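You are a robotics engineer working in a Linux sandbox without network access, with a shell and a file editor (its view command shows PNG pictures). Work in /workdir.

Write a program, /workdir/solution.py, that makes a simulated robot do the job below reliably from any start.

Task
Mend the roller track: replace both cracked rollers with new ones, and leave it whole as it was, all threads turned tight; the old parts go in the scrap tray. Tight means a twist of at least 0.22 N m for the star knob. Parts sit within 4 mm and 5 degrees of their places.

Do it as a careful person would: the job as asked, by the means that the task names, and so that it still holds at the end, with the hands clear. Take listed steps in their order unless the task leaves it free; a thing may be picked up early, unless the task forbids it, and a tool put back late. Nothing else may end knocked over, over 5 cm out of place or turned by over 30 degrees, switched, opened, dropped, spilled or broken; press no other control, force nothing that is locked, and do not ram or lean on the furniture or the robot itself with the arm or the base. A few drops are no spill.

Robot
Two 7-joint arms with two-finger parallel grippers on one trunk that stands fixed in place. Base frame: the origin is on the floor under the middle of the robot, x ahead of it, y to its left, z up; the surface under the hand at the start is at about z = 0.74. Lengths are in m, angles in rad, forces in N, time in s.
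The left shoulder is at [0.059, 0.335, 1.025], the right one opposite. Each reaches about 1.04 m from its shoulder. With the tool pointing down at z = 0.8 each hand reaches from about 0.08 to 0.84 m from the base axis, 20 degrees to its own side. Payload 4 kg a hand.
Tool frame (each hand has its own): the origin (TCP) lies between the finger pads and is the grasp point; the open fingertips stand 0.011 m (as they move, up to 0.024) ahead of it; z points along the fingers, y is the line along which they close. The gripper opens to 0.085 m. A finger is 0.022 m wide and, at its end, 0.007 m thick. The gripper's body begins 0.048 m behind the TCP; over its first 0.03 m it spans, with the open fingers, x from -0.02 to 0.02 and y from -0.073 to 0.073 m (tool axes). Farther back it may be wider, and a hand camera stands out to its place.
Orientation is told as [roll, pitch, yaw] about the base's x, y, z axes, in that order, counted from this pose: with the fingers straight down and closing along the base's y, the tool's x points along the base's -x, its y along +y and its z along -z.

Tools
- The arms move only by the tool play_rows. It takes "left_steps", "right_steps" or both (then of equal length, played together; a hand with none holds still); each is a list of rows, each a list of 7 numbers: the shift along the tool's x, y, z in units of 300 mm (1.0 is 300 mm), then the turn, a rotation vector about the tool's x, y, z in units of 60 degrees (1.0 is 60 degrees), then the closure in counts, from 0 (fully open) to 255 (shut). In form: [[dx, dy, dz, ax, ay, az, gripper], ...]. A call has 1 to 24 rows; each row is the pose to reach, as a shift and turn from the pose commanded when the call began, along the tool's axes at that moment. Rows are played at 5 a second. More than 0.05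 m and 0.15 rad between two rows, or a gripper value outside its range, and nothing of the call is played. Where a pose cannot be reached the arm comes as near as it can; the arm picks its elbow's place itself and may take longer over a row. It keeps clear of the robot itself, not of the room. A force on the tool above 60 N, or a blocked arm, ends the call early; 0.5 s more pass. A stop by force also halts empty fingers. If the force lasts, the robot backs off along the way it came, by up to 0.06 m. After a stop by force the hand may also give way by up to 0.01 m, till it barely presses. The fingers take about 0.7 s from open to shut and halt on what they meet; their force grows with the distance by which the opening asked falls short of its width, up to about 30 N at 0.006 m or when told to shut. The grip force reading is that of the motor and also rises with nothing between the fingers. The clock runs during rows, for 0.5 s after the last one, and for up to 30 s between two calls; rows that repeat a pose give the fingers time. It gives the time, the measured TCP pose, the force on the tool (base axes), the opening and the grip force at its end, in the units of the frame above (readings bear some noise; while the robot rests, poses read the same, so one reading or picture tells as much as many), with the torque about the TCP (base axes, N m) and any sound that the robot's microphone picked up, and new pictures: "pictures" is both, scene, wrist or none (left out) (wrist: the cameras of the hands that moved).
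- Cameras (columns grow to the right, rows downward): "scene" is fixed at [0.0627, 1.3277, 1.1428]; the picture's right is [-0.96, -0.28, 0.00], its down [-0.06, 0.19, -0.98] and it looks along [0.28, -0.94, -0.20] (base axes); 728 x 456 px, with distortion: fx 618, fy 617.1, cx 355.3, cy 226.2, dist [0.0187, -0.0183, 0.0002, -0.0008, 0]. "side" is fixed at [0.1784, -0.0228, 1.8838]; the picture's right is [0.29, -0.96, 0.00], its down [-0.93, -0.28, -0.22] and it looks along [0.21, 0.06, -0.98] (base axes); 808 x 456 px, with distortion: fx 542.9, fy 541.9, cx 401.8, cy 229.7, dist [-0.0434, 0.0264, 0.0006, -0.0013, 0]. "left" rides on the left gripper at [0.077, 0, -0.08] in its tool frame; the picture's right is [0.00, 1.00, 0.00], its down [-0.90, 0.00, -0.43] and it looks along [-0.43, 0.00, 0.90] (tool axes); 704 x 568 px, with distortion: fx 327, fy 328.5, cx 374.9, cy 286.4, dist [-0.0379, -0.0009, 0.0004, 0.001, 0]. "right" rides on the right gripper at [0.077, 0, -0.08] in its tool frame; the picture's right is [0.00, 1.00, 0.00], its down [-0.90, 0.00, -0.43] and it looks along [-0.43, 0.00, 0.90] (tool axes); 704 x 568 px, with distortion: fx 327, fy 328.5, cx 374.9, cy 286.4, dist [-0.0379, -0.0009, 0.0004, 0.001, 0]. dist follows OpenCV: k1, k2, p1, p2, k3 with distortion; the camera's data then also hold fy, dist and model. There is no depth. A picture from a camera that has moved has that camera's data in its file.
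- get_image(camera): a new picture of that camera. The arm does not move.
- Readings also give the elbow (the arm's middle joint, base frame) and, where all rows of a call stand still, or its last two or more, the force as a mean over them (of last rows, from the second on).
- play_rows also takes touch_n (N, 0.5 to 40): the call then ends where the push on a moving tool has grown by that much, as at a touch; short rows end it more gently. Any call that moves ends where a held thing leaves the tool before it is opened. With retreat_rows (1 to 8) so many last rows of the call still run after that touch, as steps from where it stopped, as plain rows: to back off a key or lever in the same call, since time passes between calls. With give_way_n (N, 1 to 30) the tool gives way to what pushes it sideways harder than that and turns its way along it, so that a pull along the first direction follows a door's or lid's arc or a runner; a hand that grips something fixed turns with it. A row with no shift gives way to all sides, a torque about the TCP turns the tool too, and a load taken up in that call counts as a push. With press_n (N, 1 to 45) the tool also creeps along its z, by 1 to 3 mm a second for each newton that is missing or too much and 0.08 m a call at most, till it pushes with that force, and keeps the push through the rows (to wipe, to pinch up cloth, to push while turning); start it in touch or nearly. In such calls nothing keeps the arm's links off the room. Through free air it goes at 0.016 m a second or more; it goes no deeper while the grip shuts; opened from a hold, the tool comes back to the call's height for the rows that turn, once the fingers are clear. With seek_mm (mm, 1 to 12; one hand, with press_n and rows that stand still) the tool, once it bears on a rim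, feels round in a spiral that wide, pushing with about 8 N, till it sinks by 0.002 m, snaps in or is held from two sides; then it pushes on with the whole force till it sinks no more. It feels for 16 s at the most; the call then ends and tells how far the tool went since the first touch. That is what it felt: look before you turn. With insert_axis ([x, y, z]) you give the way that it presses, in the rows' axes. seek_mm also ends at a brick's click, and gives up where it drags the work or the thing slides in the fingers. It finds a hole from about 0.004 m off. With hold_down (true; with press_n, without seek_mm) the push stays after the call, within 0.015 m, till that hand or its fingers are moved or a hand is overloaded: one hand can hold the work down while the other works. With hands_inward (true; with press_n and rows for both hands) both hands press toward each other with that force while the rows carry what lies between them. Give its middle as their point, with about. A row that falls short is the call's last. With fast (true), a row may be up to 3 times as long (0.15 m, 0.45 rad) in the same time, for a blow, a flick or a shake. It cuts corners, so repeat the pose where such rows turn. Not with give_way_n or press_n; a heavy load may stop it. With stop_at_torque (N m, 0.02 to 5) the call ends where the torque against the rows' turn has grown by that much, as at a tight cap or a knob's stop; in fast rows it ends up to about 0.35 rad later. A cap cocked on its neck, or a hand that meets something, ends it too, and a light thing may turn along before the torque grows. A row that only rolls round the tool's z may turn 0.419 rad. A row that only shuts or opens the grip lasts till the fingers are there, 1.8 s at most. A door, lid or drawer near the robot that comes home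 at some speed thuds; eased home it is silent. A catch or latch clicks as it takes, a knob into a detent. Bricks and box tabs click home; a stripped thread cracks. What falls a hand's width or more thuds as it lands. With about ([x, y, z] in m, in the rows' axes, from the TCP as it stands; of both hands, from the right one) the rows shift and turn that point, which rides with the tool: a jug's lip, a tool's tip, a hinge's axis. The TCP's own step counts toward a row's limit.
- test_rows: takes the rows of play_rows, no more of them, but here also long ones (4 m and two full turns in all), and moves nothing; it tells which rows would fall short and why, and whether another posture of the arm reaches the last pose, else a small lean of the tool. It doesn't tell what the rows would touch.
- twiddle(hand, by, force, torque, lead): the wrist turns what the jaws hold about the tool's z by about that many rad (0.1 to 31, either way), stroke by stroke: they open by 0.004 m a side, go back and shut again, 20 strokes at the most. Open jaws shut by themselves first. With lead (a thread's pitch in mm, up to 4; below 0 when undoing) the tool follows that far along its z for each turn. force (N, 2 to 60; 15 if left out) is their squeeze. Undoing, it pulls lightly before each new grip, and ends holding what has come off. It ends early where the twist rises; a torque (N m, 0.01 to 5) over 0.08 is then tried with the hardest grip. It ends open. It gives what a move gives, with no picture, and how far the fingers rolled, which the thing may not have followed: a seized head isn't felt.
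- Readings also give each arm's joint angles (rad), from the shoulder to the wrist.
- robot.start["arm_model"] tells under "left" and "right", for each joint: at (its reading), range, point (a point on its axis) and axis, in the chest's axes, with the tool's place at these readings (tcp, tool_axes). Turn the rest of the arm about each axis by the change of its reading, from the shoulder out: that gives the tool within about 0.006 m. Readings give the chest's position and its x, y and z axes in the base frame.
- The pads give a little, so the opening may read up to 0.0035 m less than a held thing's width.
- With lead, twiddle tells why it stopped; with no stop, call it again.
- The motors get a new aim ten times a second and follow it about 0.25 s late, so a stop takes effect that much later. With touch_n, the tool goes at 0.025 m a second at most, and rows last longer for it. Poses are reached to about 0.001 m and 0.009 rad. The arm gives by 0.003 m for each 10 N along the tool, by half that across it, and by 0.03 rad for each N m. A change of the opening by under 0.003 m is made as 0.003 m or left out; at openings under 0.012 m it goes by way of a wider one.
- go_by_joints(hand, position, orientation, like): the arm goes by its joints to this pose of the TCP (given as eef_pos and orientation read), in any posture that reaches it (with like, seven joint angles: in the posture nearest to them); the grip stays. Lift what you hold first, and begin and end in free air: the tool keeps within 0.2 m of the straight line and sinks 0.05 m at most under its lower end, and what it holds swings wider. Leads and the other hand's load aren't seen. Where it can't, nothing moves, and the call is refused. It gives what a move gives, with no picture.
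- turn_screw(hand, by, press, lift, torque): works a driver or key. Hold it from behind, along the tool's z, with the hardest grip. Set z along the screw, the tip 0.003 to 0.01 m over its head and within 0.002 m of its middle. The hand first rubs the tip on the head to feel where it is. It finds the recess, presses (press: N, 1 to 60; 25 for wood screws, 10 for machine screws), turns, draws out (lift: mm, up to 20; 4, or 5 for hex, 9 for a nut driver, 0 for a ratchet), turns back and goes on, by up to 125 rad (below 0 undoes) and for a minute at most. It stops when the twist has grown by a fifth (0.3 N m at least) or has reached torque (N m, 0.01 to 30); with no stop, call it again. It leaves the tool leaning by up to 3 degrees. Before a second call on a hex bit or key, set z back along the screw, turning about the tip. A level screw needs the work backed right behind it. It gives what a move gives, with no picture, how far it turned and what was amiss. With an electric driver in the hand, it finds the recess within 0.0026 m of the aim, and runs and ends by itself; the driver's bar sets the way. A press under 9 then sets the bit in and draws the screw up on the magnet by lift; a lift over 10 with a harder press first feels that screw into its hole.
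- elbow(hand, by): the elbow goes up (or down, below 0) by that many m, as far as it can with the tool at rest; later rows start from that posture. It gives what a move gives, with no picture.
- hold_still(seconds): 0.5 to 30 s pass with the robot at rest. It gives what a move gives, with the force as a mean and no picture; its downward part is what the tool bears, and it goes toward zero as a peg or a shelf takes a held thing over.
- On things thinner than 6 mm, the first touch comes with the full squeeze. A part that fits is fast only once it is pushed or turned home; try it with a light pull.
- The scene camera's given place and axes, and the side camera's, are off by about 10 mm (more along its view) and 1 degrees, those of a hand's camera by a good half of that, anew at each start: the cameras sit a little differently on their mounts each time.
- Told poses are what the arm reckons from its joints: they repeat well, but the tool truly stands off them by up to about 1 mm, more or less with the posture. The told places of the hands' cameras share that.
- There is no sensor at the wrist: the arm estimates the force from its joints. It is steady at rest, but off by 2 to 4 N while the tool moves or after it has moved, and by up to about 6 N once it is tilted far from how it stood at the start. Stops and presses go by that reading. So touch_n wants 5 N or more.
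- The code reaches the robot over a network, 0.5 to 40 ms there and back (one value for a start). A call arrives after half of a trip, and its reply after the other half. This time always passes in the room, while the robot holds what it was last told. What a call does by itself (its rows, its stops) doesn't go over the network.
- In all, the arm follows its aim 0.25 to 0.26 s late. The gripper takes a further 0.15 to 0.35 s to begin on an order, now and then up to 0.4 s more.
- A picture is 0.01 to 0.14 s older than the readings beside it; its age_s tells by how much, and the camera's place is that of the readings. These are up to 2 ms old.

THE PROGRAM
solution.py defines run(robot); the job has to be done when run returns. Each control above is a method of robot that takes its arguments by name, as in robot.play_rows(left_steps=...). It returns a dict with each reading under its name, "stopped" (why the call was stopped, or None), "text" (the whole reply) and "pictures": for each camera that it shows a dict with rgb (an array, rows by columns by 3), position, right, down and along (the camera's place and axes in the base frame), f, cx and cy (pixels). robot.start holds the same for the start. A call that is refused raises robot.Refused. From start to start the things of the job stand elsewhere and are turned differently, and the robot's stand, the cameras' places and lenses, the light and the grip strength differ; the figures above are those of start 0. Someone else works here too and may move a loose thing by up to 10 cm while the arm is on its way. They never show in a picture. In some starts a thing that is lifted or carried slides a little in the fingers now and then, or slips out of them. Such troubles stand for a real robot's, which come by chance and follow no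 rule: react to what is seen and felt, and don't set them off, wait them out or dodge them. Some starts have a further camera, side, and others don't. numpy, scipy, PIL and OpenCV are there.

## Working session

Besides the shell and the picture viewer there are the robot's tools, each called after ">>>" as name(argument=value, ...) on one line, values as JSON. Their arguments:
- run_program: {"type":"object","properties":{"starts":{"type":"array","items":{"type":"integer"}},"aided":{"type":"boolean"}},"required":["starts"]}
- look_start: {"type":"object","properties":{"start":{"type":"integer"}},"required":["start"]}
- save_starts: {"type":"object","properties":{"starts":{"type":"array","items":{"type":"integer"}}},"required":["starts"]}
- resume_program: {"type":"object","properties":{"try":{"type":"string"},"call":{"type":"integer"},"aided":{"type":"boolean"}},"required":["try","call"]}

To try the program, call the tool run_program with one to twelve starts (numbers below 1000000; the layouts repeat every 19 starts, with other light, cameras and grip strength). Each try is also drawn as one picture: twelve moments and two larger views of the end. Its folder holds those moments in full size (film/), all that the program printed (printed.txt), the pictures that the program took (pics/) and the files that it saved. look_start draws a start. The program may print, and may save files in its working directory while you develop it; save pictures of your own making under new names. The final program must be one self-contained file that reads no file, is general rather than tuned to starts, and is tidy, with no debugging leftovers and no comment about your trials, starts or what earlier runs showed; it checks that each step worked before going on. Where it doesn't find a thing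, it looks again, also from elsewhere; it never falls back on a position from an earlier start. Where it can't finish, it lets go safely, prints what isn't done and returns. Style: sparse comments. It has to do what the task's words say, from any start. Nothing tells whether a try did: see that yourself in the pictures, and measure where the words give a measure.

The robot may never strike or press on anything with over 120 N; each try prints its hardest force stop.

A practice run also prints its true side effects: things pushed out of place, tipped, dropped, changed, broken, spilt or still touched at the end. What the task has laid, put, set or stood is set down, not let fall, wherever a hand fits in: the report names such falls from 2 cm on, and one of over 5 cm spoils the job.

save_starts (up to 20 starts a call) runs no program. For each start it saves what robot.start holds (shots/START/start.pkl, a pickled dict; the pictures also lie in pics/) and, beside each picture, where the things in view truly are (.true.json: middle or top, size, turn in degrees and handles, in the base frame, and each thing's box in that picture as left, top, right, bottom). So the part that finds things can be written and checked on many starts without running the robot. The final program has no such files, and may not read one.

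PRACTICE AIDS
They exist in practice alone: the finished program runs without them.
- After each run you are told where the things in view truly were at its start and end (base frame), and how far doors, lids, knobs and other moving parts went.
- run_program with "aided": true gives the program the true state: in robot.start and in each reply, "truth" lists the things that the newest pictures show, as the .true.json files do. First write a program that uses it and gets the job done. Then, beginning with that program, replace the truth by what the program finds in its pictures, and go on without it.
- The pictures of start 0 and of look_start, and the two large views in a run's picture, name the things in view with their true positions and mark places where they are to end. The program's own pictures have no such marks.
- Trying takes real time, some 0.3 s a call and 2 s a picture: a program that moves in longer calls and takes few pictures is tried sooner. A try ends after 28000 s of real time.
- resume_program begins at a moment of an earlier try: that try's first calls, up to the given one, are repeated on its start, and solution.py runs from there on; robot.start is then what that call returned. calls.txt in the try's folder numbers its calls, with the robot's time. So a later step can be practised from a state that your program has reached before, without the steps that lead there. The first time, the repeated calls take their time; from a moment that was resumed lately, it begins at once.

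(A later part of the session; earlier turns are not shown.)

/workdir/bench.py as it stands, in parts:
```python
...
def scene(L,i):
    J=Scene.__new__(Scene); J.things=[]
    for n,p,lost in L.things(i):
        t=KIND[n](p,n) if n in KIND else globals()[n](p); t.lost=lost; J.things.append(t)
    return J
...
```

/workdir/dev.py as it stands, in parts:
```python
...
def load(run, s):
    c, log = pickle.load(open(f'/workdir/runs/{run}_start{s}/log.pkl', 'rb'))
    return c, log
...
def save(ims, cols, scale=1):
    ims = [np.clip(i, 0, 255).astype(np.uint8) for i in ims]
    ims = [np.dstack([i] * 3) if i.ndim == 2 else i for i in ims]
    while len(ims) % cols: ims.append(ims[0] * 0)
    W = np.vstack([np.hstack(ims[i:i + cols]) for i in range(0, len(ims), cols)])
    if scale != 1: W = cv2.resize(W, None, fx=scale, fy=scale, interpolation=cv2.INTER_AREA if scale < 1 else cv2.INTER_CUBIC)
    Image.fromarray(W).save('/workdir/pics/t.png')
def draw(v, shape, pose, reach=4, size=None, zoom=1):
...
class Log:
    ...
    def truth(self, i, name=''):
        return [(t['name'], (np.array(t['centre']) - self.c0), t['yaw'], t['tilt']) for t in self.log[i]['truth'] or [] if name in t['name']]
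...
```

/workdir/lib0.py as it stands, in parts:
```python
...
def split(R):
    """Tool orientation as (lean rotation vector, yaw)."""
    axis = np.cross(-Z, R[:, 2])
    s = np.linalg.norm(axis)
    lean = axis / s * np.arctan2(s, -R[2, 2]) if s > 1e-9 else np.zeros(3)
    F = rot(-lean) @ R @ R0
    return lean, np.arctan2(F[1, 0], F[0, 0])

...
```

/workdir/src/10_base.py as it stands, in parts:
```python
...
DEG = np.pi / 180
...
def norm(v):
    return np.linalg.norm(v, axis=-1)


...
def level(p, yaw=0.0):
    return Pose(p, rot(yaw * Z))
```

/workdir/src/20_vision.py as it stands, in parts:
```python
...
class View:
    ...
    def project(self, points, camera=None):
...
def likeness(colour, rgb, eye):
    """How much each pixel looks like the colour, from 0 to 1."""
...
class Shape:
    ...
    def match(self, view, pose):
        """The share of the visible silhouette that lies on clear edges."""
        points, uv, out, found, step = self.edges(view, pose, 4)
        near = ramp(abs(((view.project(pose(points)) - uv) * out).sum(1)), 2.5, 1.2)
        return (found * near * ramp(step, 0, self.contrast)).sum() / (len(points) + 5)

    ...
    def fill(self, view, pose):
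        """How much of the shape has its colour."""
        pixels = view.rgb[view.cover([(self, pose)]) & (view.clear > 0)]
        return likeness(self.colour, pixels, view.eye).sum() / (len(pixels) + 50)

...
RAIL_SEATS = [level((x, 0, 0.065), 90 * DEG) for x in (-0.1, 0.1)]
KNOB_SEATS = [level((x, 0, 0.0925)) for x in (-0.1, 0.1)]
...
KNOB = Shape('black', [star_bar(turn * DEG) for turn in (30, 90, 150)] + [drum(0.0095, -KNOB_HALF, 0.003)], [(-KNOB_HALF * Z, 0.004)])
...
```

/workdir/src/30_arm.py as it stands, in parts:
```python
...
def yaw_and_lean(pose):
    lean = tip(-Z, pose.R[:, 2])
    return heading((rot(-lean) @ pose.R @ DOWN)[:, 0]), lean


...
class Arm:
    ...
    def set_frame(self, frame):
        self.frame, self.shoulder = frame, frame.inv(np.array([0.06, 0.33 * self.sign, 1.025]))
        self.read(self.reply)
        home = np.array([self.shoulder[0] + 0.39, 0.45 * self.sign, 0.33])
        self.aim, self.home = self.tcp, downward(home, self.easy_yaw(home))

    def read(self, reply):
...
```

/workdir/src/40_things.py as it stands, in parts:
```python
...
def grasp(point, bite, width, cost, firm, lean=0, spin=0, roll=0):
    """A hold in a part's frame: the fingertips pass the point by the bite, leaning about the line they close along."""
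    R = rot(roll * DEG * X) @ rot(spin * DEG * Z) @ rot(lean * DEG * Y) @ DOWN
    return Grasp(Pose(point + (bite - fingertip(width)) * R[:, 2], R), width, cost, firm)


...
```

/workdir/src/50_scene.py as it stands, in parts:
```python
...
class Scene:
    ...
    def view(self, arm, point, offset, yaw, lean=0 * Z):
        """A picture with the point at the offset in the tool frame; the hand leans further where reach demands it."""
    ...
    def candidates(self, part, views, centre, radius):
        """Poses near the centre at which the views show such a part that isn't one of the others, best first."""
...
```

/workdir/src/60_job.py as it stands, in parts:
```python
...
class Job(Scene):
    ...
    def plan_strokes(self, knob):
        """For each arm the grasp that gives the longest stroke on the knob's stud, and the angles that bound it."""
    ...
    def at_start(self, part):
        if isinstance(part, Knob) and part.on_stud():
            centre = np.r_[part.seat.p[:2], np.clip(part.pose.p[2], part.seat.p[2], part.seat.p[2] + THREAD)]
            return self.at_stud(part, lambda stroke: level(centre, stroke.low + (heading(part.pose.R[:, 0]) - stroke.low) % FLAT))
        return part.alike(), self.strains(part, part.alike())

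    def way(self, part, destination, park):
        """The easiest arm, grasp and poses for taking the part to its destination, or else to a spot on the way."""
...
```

```bash
cd /workdir && for s in 300 308 301; do grep -n -A14 "$(grep DROP runs/027_start$s/log.txt | tail -1 | cut -c1-12)" runs/027_start$s/log.txt | sed 's/  */ /g' | cut -c1-190 | head -15; echo; done
```

```text
122: 1214 DROP star knob at [ -86 -335 65] roll 0
123- 1219 !!! seat Retry it slipped out picture 123
124- 1230 candidates -> [(0.55, [-36, -333, 20], 58), (0.34, [-89, -151, 14], 60), (0.32, [71, -169, 57], 71)]
125- 1254 candidates -> [(0.38, [-36, -333, 19], 60)]
126- 1273 candidates -> [(0.43, [-36, -333, 19], 63)]
127- 1296 candidates -> [(0.43, [-37, -332, 19], 55)]
128- 1318 candidates -> [(0.3, [-56, -61, 71], 67)]
129- 1342 candidates -> 
130- 1371 candidates -> [(0.3, [-62, -158, 27], 97)]
131- 1395 candidates -> [(0.35, [124, -130, 46], 115), (0.31, [124, -102, 46], 115)]
132- 1420 candidates -> 
133- 1445 candidates -> [(0.39, [-43, -154, 11], 61), (0.37, [-33, -163, 31], 69), (0.32, [-71, -163, 34], 85), (0.3, [-7, -157, 26], 106)]
134- 1467 candidates -> [(0.42, [-36, -333, 18], 59), (0.38, [-94, -161, 33], 85)]
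135- 1492 candidates -> [(0.4, [-36, -333, 19], 61)]
136- 1510 candidates -> [(0.44, [-36, -333, 19], 63)]

99: 991 DROP star knob at [ -90 -260 80] roll 40
100- 997 !!! seat Retry it slipped out picture 109
101- 1007 candidates -> [(0.54, [-88, -269, 21], 60)]
102- 1032 candidates -> [(0.39, [-89, -269, 21], 62), (0.33, [-68, -163, 35], 97)]
103- 1054 candidates -> [(0.36, [-87, -268, 25], 55), (0.31, [-72, -147, 15], 79)]
104- 1077 candidates -> [(0.44, [-89, -269, 21], 64), (0.34, [-91, -157, 33], 95), (0.32, [-89, -283, 28], 120)]
105- 1102 candidates -> [(0.58, [-89, -269, 19], 65), (0.37, [-69, -147, 18], 91), (0.3, [-90, -163, 26], 75)]
106- 1122 candidates -> [(0.43, [-89, -269, 21], 62), (0.37, [-72, -160, 31], 89), (0.35, [-46, -161, 46], 103), (0.31, [-47, -150, 19], 92)]
107- 1144 candidates -> [(0.32, [-89, -270, 21], 57)]
108- 1163 candidates -> [(0.44, [-89, -269, 21], 63), (0.34, [-91, -158, 33], 92), (0.31, [-89, -282, 28], 121)]
109- 1187 candidates -> 
110- 1210 candidates -> [(0.36, [-88, -262, 29], 136)]
111- 1238 candidates -> 
112- 1262 candidates -> [(0.33, [-90, -269, 20], 63)]
113- 1288 candidates -> 

126: 1667 DROP star knob at [ 3 -295 67] roll 40
127- 1673 !!! carry Retry it slipped out picture 128
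128- 1685 candidates -> [(0.69, [4, -318, 27], 138), (0.41, [66, -105, 73], 122), (0.39, [72, -148, 19], 87), (0.37, [-88, -160, 23], 92)]
129- 1709 candidates -> [(0.53, [4, -319, 27], 137)]
130- 1726 candidates -> [(0.4, [4, -314, 29], 118)]
131- 1744 candidates -> [(0.54, [5, -319, 27], 139), (0.34, [10, -339, 49], 93), (0.32, [24, -317, 52], 129)]
132- 1765 candidates -> 
133- 1789 candidates -> [(0.37, [68, -104, 26], 62)]
134- 1814 candidates -> [(0.39, [-51, -68, 73], 137), (0.38, [-39, -97, 68], 4), (0.36, [-29, -147, 19], 79), (0.33, [-65, -97, 47], 8)]
135- 1837 candidates -> 
136- 1855 candidates -> [(0.31, [-48, -102, 29], 75)]
137- 1879 candidates -> [(0.32, [-58, -160, 37], 68), (0.31, [-44, -150, 16], 89), (0.3, [-32, -62, 72], 124)]
138- 1902 candidates -> [(0.68, [4, -318, 28], 137), (0.35, [72, -146, 16], 77), (0.35, [-89, -163, 24], 108), (0.34, [73, -162, 20], 104)]
139- 1925 candidates -> [(0.53, [4, -319, 27], 138)]
140- 1942 candidates -> [(0.47, [5, -317, 27], 142)]
```

```bash
cd /workdir && cat > t22.py <<'E'
exec(open('/workdir/bench.py').read().split("if __name__")[0])
ims=[]
for a in sys.argv[2:]:
    s,i=map(int,a.split(':')); L=Log(sys.argv[1],s); V=[L.view(i),L.view(i+1)]; J=scene(L,i)
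    part=[t for t in J.things if isinstance(t,Knob) and t.lost][0]
    t=min(L.truth(i,'knob'),key=lambda t:norm(t[1]-part.pose.p))
    m,p=J.candidates(part,V,t[1],0.02)[0]; print(a,round(m,2),(p.p-t[1])*1000,[(round(KNOB.match(v,p),2),round(KNOB.fill(v,p),2)) for v in V])
    for v in V:
        c=cv2.getRectSubPix(v.rgb,(100,100),tuple(map(float,v.project(p.p))))
        ims+=[draw(v,KNOB,p,size=100,zoom=3),cv2.resize(np.dstack([255*likeness('black',c,v.eye)]*3),None,fx=3,fy=3)]
save(ims,4)
E
python3 t22.py 027 300:125 308:111 301:130
```

```text
300:125 0.36 [ 0.17 -1.   -1.33] [(np.float64(0.56), np.float32(0.76)), (np.float64(0.58), np.float32(0.79))]
308:111 0.4 [-0.28  0.17  1.28] [(np.float64(0.56), np.float32(0.68)), (np.float64(0.57), np.float32(0.76))]
301:130 0.54 [ 0.32 -0.64 -0.12] [(np.float64(0.7), np.float32(0.84)), (np.float64(0.63), np.float32(0.85))]
```

View /workdir/pics/t.png

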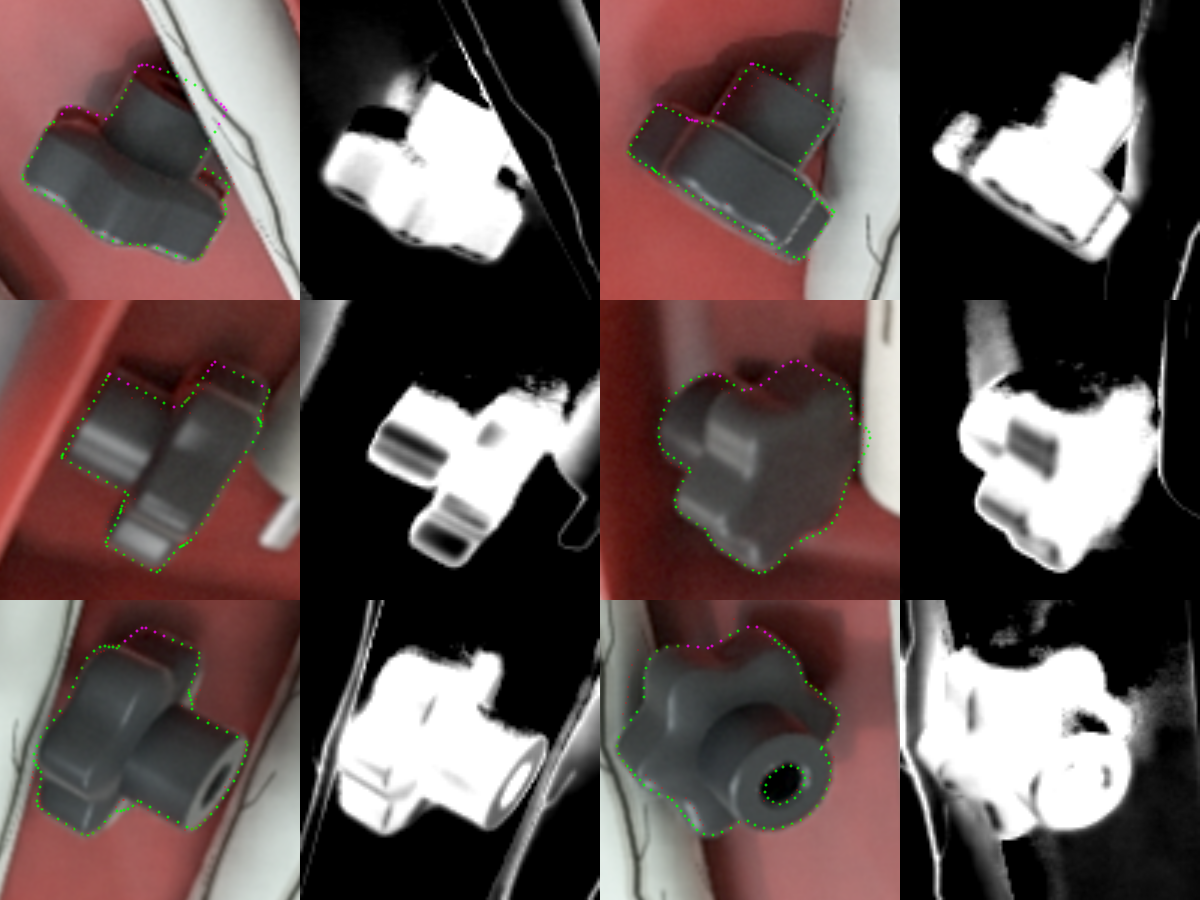

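```bash
cd /workdir && cat > t23.py <<'E'
exec(open('/workdir/bench.py').read().split("if __name__")[0])
class Fake: pass
def job(run,s,i):
    L=Log(run,s); r=Fake(); r.start=pickle.load(open('/workdir/shots/0/start.pkl','rb')); J=Job(r)
    for a in J.arms: a.set_frame(level(L.c0))
    S=scene(L,i); J.things=S.things; J.tray=[t for t in J.things if isinstance(t,Tray)][0]
    J.knobs=[t for t in J.things if isinstance(t,Knob)]; J.rails=[t for t in J.things if isinstance(t,Rail)]
    for t,seat in zip(J.knobs+J.rails,KNOB_SEATS+RAIL_SEATS): t.seat=seat
    keep=[(t,t.pose,t.lost) for t in J.knobs+J.rails]
    for t in J.knobs+J.rails: t.pose,t.lost=t.seat,False
    for k in J.knobs: J.plan_strokes(k)
    for t,p,l in keep: t.pose,t.lost=p,l
    return L,J
def desc(w):
    if not w: return None
    lean=lambda p:round(norm(yaw_and_lean(p@w.grasp.pose)[1])/DEG)
    return f"{w.arm.side[0]} w {w.grasp.width} glean {np.arccos(-w.grasp.pose.R[2,2])/DEG:.0f} lean {lean(w.start)}/{lean(w.goal)} to {w.goal.p.round(2)[:2]} tilt {np.arccos(w.goal.R[2,2])/DEG:.0f}{'F' if w.final else ''}"
if __name__=='__main__':
  for a in sys.argv[1:]:
    run,s,i,k=a.split(':'); L,J=job(run,int(s),int(i)); part=(J.knobs+J.rails)[int(k)]
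    starts,c=J.at_start(part); print(a,(part.pose.p*1000).round(),round(np.arccos(part.pose.R[2,2])/DEG),'axis',part.pose.R[:,2],'finite grasps',np.isfinite(c).any(2).sum(1),desc(J.way(part,J.at_seat,False)))
    for g in np.argsort(c.min((0,2)))[:4]:
        if np.isfinite(c[:,g].min()): G=part.grasps[g]; print('     ',G.width,round(np.arccos(-G.pose.R[2,2])/DEG),c[:,g].min(1).round(1))
E
grep -hE "located|drag" runs/027_start306/log.txt | tail -8 | sed 's/  */ /g'| cut -c1-170;  grep -hE "located|drag|!!!" runs/027_start302/log.txt | tail -5 | sed 's/  */ /g'| cut -c1-170; grep -hE "located|drag|!!!|stop" runs/027_start307/log.txt | sed -n '7,16p;$p' | sed 's/  */ /g'| cut -c1-220
```

```text
 1919 located <star knob [ 30 -54 54] yaw 177.8 tilt 123.7> marks [0.8, 0.79] err [-0.6 -0.7 0.3] true yaw 134.0 tilt 127 picture 180
 1919 drag <star knob [ 30 -54 54] yaw 177.8 tilt 123.7>
 1992 located <star knob [ 60 -52 55] yaw 171.8 tilt 116.0> marks [0.72, 0.73] err [-0.5 1.1 0.9] true yaw 125.0 tilt 126 picture 184
 1992 drag <star knob [ 60 -52 55] yaw 171.8 tilt 116.0>
 2038 located <star knob [ 27 -54 54] yaw 174.2 tilt 124.1> marks [0.8, 0.76] err [-0.3 -0.5 0.5] true yaw 125.0 tilt 126 picture 186
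 2038 drag <star knob [ 27 -54 54] yaw 174.2 tilt 124.1>
 2134 located <star knob [ 60 -52 55] yaw 171.2 tilt 116.4> marks [0.69, 0.7] err [0.2 1.2 1.3] true yaw 125.0 tilt 126 picture 192
 2134 drag <star knob [ 60 -52 55] yaw 171.2 tilt 116.4>
 319 located <star knob [-100 1 92] yaw -30.2 tilt 1.4> marks [0.88, 0.88] err [0.5 0.6 0.4] true yaw -90.0 tilt 0 picture 33
 450 !!! carry Retry it slipped out picture 34
 492 located <star knob [ -97 -223 17] yaw -125.0 tilt 62.1> marks [0.68, 0.8] err [ 1.1 -0.2 0.7] true yaw -85.0 tilt 61 picture 38
 492 drag <star knob [ -97 -223 17] yaw -125.0 tilt 62.1>
 492 !!! drag Failed the star knob lies where no hand can take it picture 38
 484 !!! carry Retry it slipped out picture 36
 548 located <star knob [-152 -248 20] yaw -111.2 tilt 90.1> marks [0.41, 0.25] err [ 1.3 -0.5 2. ] true yaw 68.0 tilt 90 picture 42
 548 drag <star knob [-152 -248 20] yaw -111.2 tilt 90.1>
 572 stop right drag star knob stopped in row 4 (right hand): the force on the tool passed its limit at 60 N (the reading at [-0.152 -0.24 0.058] w 0.0 post [ 0.36 0.52 -0.62 0.45] q [ 0.68 0.55 0.46 2.16 -0.48 0.53 -0.5
 608 located <star knob [-152 -243 20] yaw -110.1 tilt 90.2> marks [0.29, 0.43] err [ 1.1 -1. 2.1] true yaw 70.0 tilt 90 picture 46
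 608 drag <star knob [-152 -243 20] yaw -110.1 tilt 90.2>
 629 located <star knob [-156 -232 20] yaw -101.3 tilt 90.7> marks [0.53, 0.47] err [ 2.4 -0.2 2.2] true yaw 78.0 tilt 90 picture 48
 660 located <rail [100 0 65] yaw 90.0 tilt 0.3> marks [0.85, 0.81] err [-0.1 0.2 0.3] true yaw -90.0 tilt 0 picture 50
 686 !!! carry Retry it slipped out picture 51
 711 located <rail [201 -74 12] yaw 93.0 tilt 89.6> marks [0.97, 0.97] err [-0.2 2.2 1.6] true yaw -87.0 tilt 90 picture 55
 1172 !!! drag Failed the rail lies where no hand can take it picture 117
```

```bash
cd /workdir && ls && wc -l src/*.py && cat build.sh && cat src/10_base.py src/20_vision.py
```

```text
__pycache__
a1.py
b0.txt
b1.txt
bench.py
bench2.py
build.sh
cases_k_024.pkl
cases_o_017,024,026.pkl
cases_r_017,024,026.pkl
dev.py
ed.py
ex1.py
ex10.py
ex2.py
ex3.py
ex4.py
ex5.py
ex6.py
ex7.py
ex8.py
ex9.py
eyes013.pkl
fix0L.npy
fix0left.npy
fix0right.npy
fix14left.npy
fix14right.npy
fix16left.npy
fix16right.npy
fix3left.npy
fix3right.npy
lib0.py
m1.py
mont.py
notes.py
notes2.py
pics
q.py
qs.py
qs2.py
runs
shots
solution.py
src
src_bak1
start0
summ.py
t1.py
t10.py
t11.py
t12.py
t13.py
t14.py
t15.py
t16.py
t17.py
t18.py
t19.py
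t2.py
t20.py
t21.py
t22.py
t23.py
t3.py
t4.py
t5.py
t6.py
t7.py
t8.py
t9.py
tail.py
vis0.py
vis1.py
x1.py
x2.py
x_stress.py
   73 src/10_base.py
  323 src/20_vision.py
  168 src/30_arm.py
  159 src/40_things.py
  184 src/50_scene.py
  441 src/60_job.py
 1348 total
#!/bin/sh
cd /workdir; cat src/[0-9]*.py "$@" > solution.py; python3 -m py_compile solution.py && wc -l solution.py
"""Mends the roller track: knobs and rails off, cracked rollers out, new ones in, rails and knobs back on."""
import collections
import contextlib
import functools
import itertools

import cv2
import numpy as np
from scipy.ndimage import maximum_filter1d
from scipy.spatial.transform import Rotation

X, Y, Z = np.eye(3)
DEG = np.pi / 180
TABLE = 0.74


def first(items):
    return items[0]


def rot(vector):
    return Rotation.from_rotvec(vector).as_matrix()


def rotvec(R):
    return Rotation.from_matrix(R).as_rotvec()


def norm(v):
    return np.linalg.norm(v, axis=-1)


def unit(v):
    return v / (norm(v)[..., None] + 1e-12)


def wrap(angle, period=2 * np.pi):
    return (angle + period / 2) % period - period / 2


def heading(v):
    return np.arctan2(v[1], v[0])


def tip(a, b):
    """The rotation vector of the shortest turn from direction a to direction b."""
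    axis = np.cross(a, b)
    return unit(axis) * np.arctan2(norm(axis), a @ b)


class Pose:
    def __init__(self, p=np.zeros(3), R=np.eye(3)):
        self.p, self.R = np.array(p, float), R

    def __call__(self, points):
        return points @ self.R.T + self.p

    def __matmul__(self, other):
        return Pose(self(other.p), self.R @ other.R)

    def __add__(self, shift):
        return Pose(self.p + shift, self.R)

    @property
    def inv(self):
        return Pose(-self.p @ self.R, self.R.T)

    def nudged(self, twist):
        return self @ Pose(twist[:3], rot(twist[3:]))


def level(p, yaw=0.0):
    return Pose(p, rot(yaw * Z))


# ---------------------------------------------------------------- shapes and pictures

def box(half, centre=(0, 0, 0)):
    return np.array(list(itertools.product((-1, 1), repeat=3))) * half + centre


def circle(radius, centre, count=24):
    a = np.arange(count) * 2 * np.pi / count
    return np.c_[radius * np.cos(a), radius * np.sin(a), 0 * a] + centre


def drum(radius, low, high, x=0.0, y=0.0, count=24):
    return np.vstack([circle(radius, (x, y, low), count), circle(radius, (x, y, high), count)])


MOUNT = Pose([0.077, 0, -0.08], rot(-25.5 * DEG * Y) @ rot(90 * DEG * Z))


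def fingertip(width):
    """How far the fingertips stand ahead of the TCP."""
    return np.interp(width, (0.0, 0.03, 0.05, 0.07, 0.085), (0.024, 0.0228, 0.021, 0.016, 0.011))


class View:
    """A picture of a hand camera with the pose it was taken from."""

    def __init__(self, picture, tcp, width, eye):
        self.rgb = picture['rgb'].astype(np.float32)
        self.focus, self.centre = np.array([picture['f'], picture['fy']]), np.array([picture['cx'], picture['cy']])
        self.dist, self.tcp, self.width, self.eye = picture['dist'], tcp, width, eye
        self.update()

    def update(self):
        self.camera = self.tcp @ self.eye.mount
        self.clear = np.zeros(self.rgb.shape[:2], np.uint8)
        self.clear[4:-4, 4:-4] = 1
        inner, end = self.width / 2 - 0.001, fingertip(self.width)
        finger = box((0.012, 0.0065, 0.02), (0, inner + 0.0065, end - 0.019))
        link = np.vstack([box((0.013, 0.01, 0.001), (0, inner + 0.01, end - 0.034)), box((0.019, 0.028, 0.001), (0, 0.047, -0.052))])
        for part in (finger, link, finger * (1, -1, 1), link * (1, -1, 1)):
            cv2.fillConvexPoly(self.clear, cv2.convexHull(self.project(self.tcp(part)).astype(np.int32)), 0)
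        self.clear[510:] = 0

    def project(self, points, camera=None):
        c = (camera or self.camera).inv(points)
        x, y = (np.clip(c[..., i] / np.maximum(c[..., 2], 1e-3), -1.8, 1.8) for i in (0, 1))
        k1, k2, p1, p2, k3 = self.dist
        r2 = np.minimum(x * x + y * y, 3)
        g = 1 + r2 * (k1 + r2 * (k2 + r2 * k3))
        bent = x * g + 2 * p1 * x * y + p2 * (r2 + 2 * x * x), y * g + p1 * (r2 + 2 * y * y) + 2 * p2 * x * y
        return np.stack(bent, -1) * self.focus + self.centre

    def sample(self, uv, image=None):
        uv = uv.astype(np.float32).reshape(len(uv), -1, 2)
        return cv2.remap(self.rgb if image is None else image, uv, None, cv2.INTER_LINEAR)

    def sees(self, uv):
        return self.sample(uv, self.clear).reshape(uv.shape[:-1]) > 0

    def cover(self, things):
        """The pixels that shapes at their poses cover."""
        mask = np.zeros_like(self.clear)
        for shape, pose in things:
            for piece in shape.pieces:
                cv2.fillConvexPoly(mask, cv2.convexHull(self.project(pose(piece)).round().astype(np.int32)), 1)
        return mask > 0


class Eye:
    """What is known of one hand camera: its mount and the colour that a roller has in it."""

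    def __init__(self):
        self.mount, self.cream = MOUNT, np.full(3, 200.0)


def ramp(value, zero, one):
    return np.clip((value - zero) / (one - zero), 0, 1)


def likeness(colour, rgb, eye):
    """How much each pixel looks like the colour, from 0 to 1."""
    r, g, b = np.moveaxis(np.log((rgb + 6) / (eye.cream + 6)), -1, 0)
    light, yellow, red = (r + g + b) / 3, (r + g) / 2 - b, r - g
    if colour == 'blue':
        return ramp(yellow, -0.2, -0.45) * ramp(light, -2.3, -1.9)
    if colour == 'red':
        return ramp(red, 0.35, 0.65) * ramp(red - yellow, 0, 0.2)
    if colour == 'khaki':
        return ramp(yellow, 0.05, 0.09) * ramp(red, 0.25, 0.15) * ramp(light, -1.6, -1.2)
    if colour == 'black':
        return ramp(light, -0.5, -1.5) * ramp(abs(yellow + 0.06), 0.4, 0.2)
    tint = np.maximum(red - 0.04, 0)
    cream = ramp(yellow, -0.05, -0.015) * ramp(yellow - 1.2 * tint, 0.12, 0.08) * ramp(light + tint, -1.4, -0.8) * ramp(red, 0.7, 0.5)
    return cream + (0.5 - cream) * ramp(np.median(rgb, -1), 244, 253)


class Shape:
    """A union of convex pieces of one colour, with round holes (centre, radius) in faces across its z."""

    def __init__(self, colour, pieces, holes=()):
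        self.colour, self.pieces, self.holes = colour, pieces, holes
        self.contrast = 0.2 if colour == 'black' else 0.07

    def outline(self, view, pose):
        """Points of the silhouette in the shape's frame, and its direction at each."""
        in_tool, eye = view.tcp.inv @ pose, view.eye.mount.p

        def flat(points):
            rays = in_tool(points) - eye
            return rays[:, :2] / np.maximum(rays[:, 2:], 0.01)

        rings = [piece[cv2.convexHull(np.float32(flat(piece)), returnPoints=False)[:, 0]] for piece in self.pieces]
        lines = []
        for ring in rings:
            sides = np.roll(ring, -1, 0) - ring
            ends = np.r_[0, np.cumsum(norm(sides))]
            at = np.linspace(0, ends[-1], int(np.clip(ends[-1] / 0.002, 40, 200)), endpoint=False) + 1e-4
            k = np.searchsorted(ends, at) - 1
            points = ring[k] + unit(sides[k]) * (at - ends[k])[:, None]
            keep = np.ones(len(points), bool)
            for other in (flat(r) for r in rings if r is not ring):
                edge, to = np.roll(other, -1, 0) - other, flat(points)[:, None] - other
                keep &= (edge[:, 0] * to[..., 1] - edge[:, 1] * to[..., 0]).min(1) < -1e-6
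            lines.append((points[keep], unit(sides[k])[keep]))
        for centre, radius in self.holes:
            facing = unit(in_tool.inv(eye) - centre)[2] * np.sign(centre[2])
            if facing > 0.5:
                rim = circle(radius, 0, 16)
                lines.append((rim + centre, unit(np.cross(rim, Z)) * -np.sign(centre[2])))
        return tuple(np.vstack(part) for part in zip(*lines))

    def edges(self, view, pose, reach):
        """For each visible silhouette point the nearby edge: point, pixel, normal, whether there is one, its step."""
        points, along = self.outline(view, pose)
        uv = view.project(pose(points))
        along = unit(view.project(pose(points + 1e-4 * along)) - uv)
        out = np.c_[along[:, 1], -along[:, 0]]
        seen = view.sees(uv - 3 * out) & view.sees(uv + 3 * out)
        points, uv, along, out = points[seen], uv[seen], along[seen], out[seen]
        if not len(points):
            return points, uv, out, seen[seen], points[:, 0]
        s = np.arange(-reach - 4, reach + 4.1, 0.5)
        line = uv[:, None] + s[:, None] * out[:, None]
        rgb = np.mean([view.sample(line + k * along[:, None]) for k in (-2, -1, 0, 1, 2)], 0)
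        like = likeness(self.colour, (rgb[:, :-4] + rgb[:, 2:-2] + rgb[:, 4:]) / 3, view.eye)
        step = norm(rgb[:, 10:-6] - rgb[:, 6:-10]) / (norm(rgb[:, 8:-8]) + 60)
        strength = np.sqrt(step) * like[:, :-12] * (1.3 - like[:, 12:]) * view.sees(line)[:, 8:-8]
        rows = np.arange(len(points))
        k = np.argmax(strength * np.exp(-0.5 * (s[8:-8] / (reach + 1)) ** 2), 1)
        window = rgb[rows[:, None], k[:, None] + np.arange(3, 14)]
        slope = np.maximum(np.diff((window * (window[:, -1:] - window[:, :1])).sum(2), axis=1), 0) ** 2
        offset = s[k + 8] + slope @ np.arange(-2.25, 2.3, 0.5) / (slope.sum(1) + 1e-9)
        found = (strength[rows, k] > 0.04) & (step[rows, k] > self.contrast / 3)
        return points, uv + offset[:, None] * out, out, found, step[rows, k]

    def match(self, view, pose):
        """The share of the visible silhouette that lies on clear edges."""
        points, uv, out, found, step = self.edges(view, pose, 4)
        near = ramp(abs(((view.project(pose(points)) - uv) * out).sum(1)), 2.5, 1.2)
        return (found * near * ramp(step, 0, self.contrast)).sum() / (len(points) + 5)

    def fit(self, views, pose, doubt, axes=None, reaches=(16, 8, 4, 3)):
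        """The pose at which the silhouette lies best on the edges; doubt bounds the shift and turn along the axes."""
        axes, x = pose.R if axes is None else axes, np.zeros(6)

        def moved(x):
            return Pose(pose.p + axes @ (x * doubt)[:3], rot(axes @ (x * doubt)[3:]) @ pose.R)

        def misfit(x):
            at = moved(x)
            return np.concatenate([((view.project(at(p[ok])) - uv[ok]) * out[ok]).sum(1) for view, p, uv, out, ok in edges])

        for reach in reaches:
            edges = [(view, *self.edges(view, moved(x), reach)[:4]) for view in views]
            x = solve(misfit, x, reach / 5)
        return moved(x)

    def search(self, views, centre, radius, known=(), count=3):
        """Level poses near the centre and at its height where the footprint has the colour and its border hasn't."""
        size = norm(np.vstack(self.pieces)[:, :2]).max()
        cell = 0.002 if size < 0.05 else 0.004
        half, cells = int(size / cell) + 5, int((radius + size) / cell)
        steps = np.arange(-cells, cells + 1) * cell
        grid = np.dstack([*np.meshgrid(steps, steps), np.zeros((len(steps),) * 2)]) + centre
        top = from_above(views, self.colour, grid + np.vstack(self.pieces)[:, 2].mean() * Z, known)
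        best, yaws = np.full(top.shape, -9.0), np.zeros(top.shape)
        for yaw in np.arange(-90, 90, 180 if size < 0.05 else 3) * DEG:
            inside = np.zeros((2 * half + 1,) * 2, np.uint8)
            for piece in self.pieces:
                cv2.fillConvexPoly(inside, cv2.convexHull(np.int32(16 * (level(0 * Z, yaw)(piece)[:, :2] / cell + half))), 1, shift=4)
            border = cv2.dilate(inside, np.ones((7, 7))) - inside
            score = cv2.filter2D(top, -1, inside / inside.sum() - 0.7 * border / border.sum(), borderType=cv2.BORDER_CONSTANT)
            best, yaws = np.maximum(best, score), np.where(score > best, yaw, yaws)
        best[norm(grid - centre) > radius] = -9
        found = []
        for _ in range(count):
            k = np.unravel_index(best.argmax(), best.shape)
            if best[k] > 0.25:
                found.append(level(grid[k], yaws[k]))
                best[norm(found[-1].inv(grid) / (max(size / 2, 0.025), 0.025, 1)) < 1] = -9
        return found

    def fill(self, view, pose):
        """How much of the shape has its colour."""
        pixels = view.rgb[view.cover([(self, pose)]) & (view.clear > 0)]
        return likeness(self.colour, pixels, view.eye).sum() / (len(pixels) + 50)

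    def rating(self, views, pose):
        """How well all the views bear out that the shape is at the pose, from 0 to 1."""
        marks = [self.match(view, pose) * min(1, self.fill(view, pose) / (0.3 if self.colour == 'black' else 0.5)) for view in views]
        return (np.mean(marks) + min(marks)) / 2


class Cylinder(Shape):
    """A cylinder along x whose end faces have caps of another colour."""

    def __init__(self, colour, radius, half, cap):
        super().__init__(colour, [drum(radius, -half, half)[:, (2, 0, 1)]])
        self.radius, self.half, self.cap = radius, half, cap

    def outline(self, view, pose):
        eye = pose.inv(view.camera.p)
        spread = np.arccos(min(self.radius / norm(eye[1:]), 0.9))
        side, end = np.linspace(-0.97, 0.97, 80), np.linspace(-0.9, 0.9, 20)
        x, a = np.r_[side, end * 0 + 1, -side, end * 0 - 1], np.r_[side * 0 - 1, end, side * 0 + 1, -end]
        onward = np.where(abs(x) == 1, x, 0)
        along, a = np.where(abs(a) == 1, -a, 0), heading(eye[1:]) + spread * a
        radius = np.where(onward * eye[0] > self.half, self.cap, self.radius)
        return np.c_[self.half * x, radius * np.cos(a), radius * np.sin(a)], np.c_[along, -onward * np.sin(a), onward * np.cos(a)]


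def from_above(views, colour, grid, known):
    """How much the points of a grid look like the colour, from -1 to 1; 0 where they are hidden."""
    total, count = 0, 0
    for view in views:
        uv = view.project(grid)
        seen = view.sample(uv, view.clear * ~view.cover(known)) > 0
        total, count = total + seen * (2 * likeness(colour, view.sample(uv), view.eye) - 1), count + seen
    return np.float32(total / np.maximum(count, 1))


def solve(misfit, x, scale):
    """Robust least squares on pixel gaps, linear about x, with a unit prior on x."""
    gaps, steps = misfit(x), np.eye(len(x))
    slopes = np.array([misfit(x + 1e-3 * step) - gaps for step in steps]).T / 1e-3
    change = np.zeros(len(x))
    for width in np.geomspace(5 * scale, scale, 12):
        weighted = slopes.T / (width ** 2 + (gaps + slopes @ change) ** 2)
        change = -np.linalg.solve(weighted @ slopes + 4 * steps, weighted @ gaps + 4 * x)
    return x + change


def star_bar(turn, peak=0.0207, valley=0.0162, low=0.002, high=0.0135):
    a = np.array([-30, -12, -6, 0, 6, 12, 30]) * DEG
    radius = (peak + valley) / 2 + (peak - valley) / 2 * np.cos(6 * a)
    lobe = np.c_[radius * np.cos(a + turn), radius * np.sin(a + turn), 0 * a]
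    return np.vstack([sign * lobe + z * Z for sign in (-1, 1) for z in (low, high)])


def tray_wall(half, z, corner=0.012):
    return np.vstack([circle(corner, c, 12) for c in box((half[0] - corner, half[1] - corner, 0), z * Z)[::2]])


ROLLER_RADIUS, RAIL_HALF, KNOB_HALF = 0.015, np.array([0.16, 0.0105, 0.013]), 0.0145
RAIL_HOLES = [(np.array([x, 0, z]), 0.0046) for x in (-0.104, 0, 0.104) for z in (-0.012, 0.012)]
RAIL_SEATS = [level((x, 0, 0.065), 90 * DEG) for x in (-0.1, 0.1)]
KNOB_SEATS = [level((x, 0, 0.0925)) for x in (-0.1, 0.1)]
ROLLER_SEATS = [level((0, (k - 2.5) * 0.052, 0.042)) for k in range(6)]
ROLLER = Cylinder('cream', ROLLER_RADIUS, 0.0875, 0.0122)
RAIL = Shape('blue', [box(RAIL_HALF)], RAIL_HOLES)
BOTH_RAILS = Shape('blue', [seat(box(RAIL_HALF)) for seat in RAIL_SEATS])
KNOB = Shape('black', [star_bar(turn * DEG) for turn in (30, 90, 150)] + [drum(0.0095, -KNOB_HALF, 0.003)], [(-KNOB_HALF * Z, 0.004)])
TRAY = Shape('red', [np.vstack([tray_wall((0.135, 0.07), 0.035), tray_wall((0.13, 0.065), 0)])])
CRADLE = Shape('khaki', [box((0.106, 0.056, 0.0025), 0.0025 * Z)] + [box((0.006, 0.06, 0.016), (x, 0, 0.016)) for x in (-0.1, 0.1)])


def calibrate(views, track):
    """Fits the camera's mount and the track's pose together to the seated rails; returns the track's pose."""
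    eye, x = views[0].eye, np.zeros(10)
    doubt = np.array([0.008, 0.008, 0.008, 0.02, 0.02, 0.02, 0.02, 0.02, 0.003, 0.03])

    def poses(x):
        x = x * doubt
        return MOUNT.nudged(x[:6]), track.nudged(np.r_[x[6:9], 0, 0, x[9]])

    def misfit(x):
        mount, at = poses(x)
        return np.concatenate([((view.project(at(p), view.tcp @ mount) - uv) * out).sum(1) for view, p, uv, out in edges])

    for reach in (24, 12, 6, 3, 3):
        edges = []
        for view, seat in itertools.product(views, RAIL_SEATS):
            p, uv, out, ok, _ = RAIL.edges(view, poses(x)[1] @ seat, reach)
            ok &= (reach > 6) | (p[:, 2] > -0.0129)
            edges.append((view, seat(p[ok]), uv[ok], out[ok]))
        x = solve(misfit, x, reach / 5)
        eye.mount, at = poses(x)
        for view in views:
            view.update()
    tops = at(np.array([seat((x, 0, 0.013)) for seat in ROLLER_SEATS for x in np.linspace(-0.06, 0.06, 20)]))
    pixels = np.vstack([view.sample(uv)[view.sees(uv), 0] for view in views for uv in [view.project(tops)]])
    pixels = pixels[pixels.max(1) < 250] + 1
    if len(pixels):
        eye.cream = np.median(pixels / pixels.mean(1, keepdims=True), 0) * np.median(pixels)
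    return at


def crack_score(views, pose):
    """How dark the darkest thin line along a roller's upper side is, against the surface beside it."""
    along, a = np.meshgrid(np.linspace(-0.06, 0.06, 61), np.linspace(-55, 55, 56) * DEG)
    normals = np.dstack([0 * a, np.sin(a), np.cos(a)])
    points = pose(ROLLER_RADIUS * normals + along[..., None] * X)
    scores = []
    for view in views:
        uv = view.project(points)
        seen = view.sees(uv) & ((unit(view.camera.p - points) * (normals @ pose.R.T)).sum(-1) > 0.5)
        grey = np.log(view.sample(uv).mean(-1) + 6)
        dark = cv2.morphologyEx(grey, cv2.MORPH_BLACKHAT, np.ones((13, 1))) * seen
        if seen.mean() > 0.6:
            scores.append(np.median(dark.max(0)))
    return np.median(scores or [0])
```

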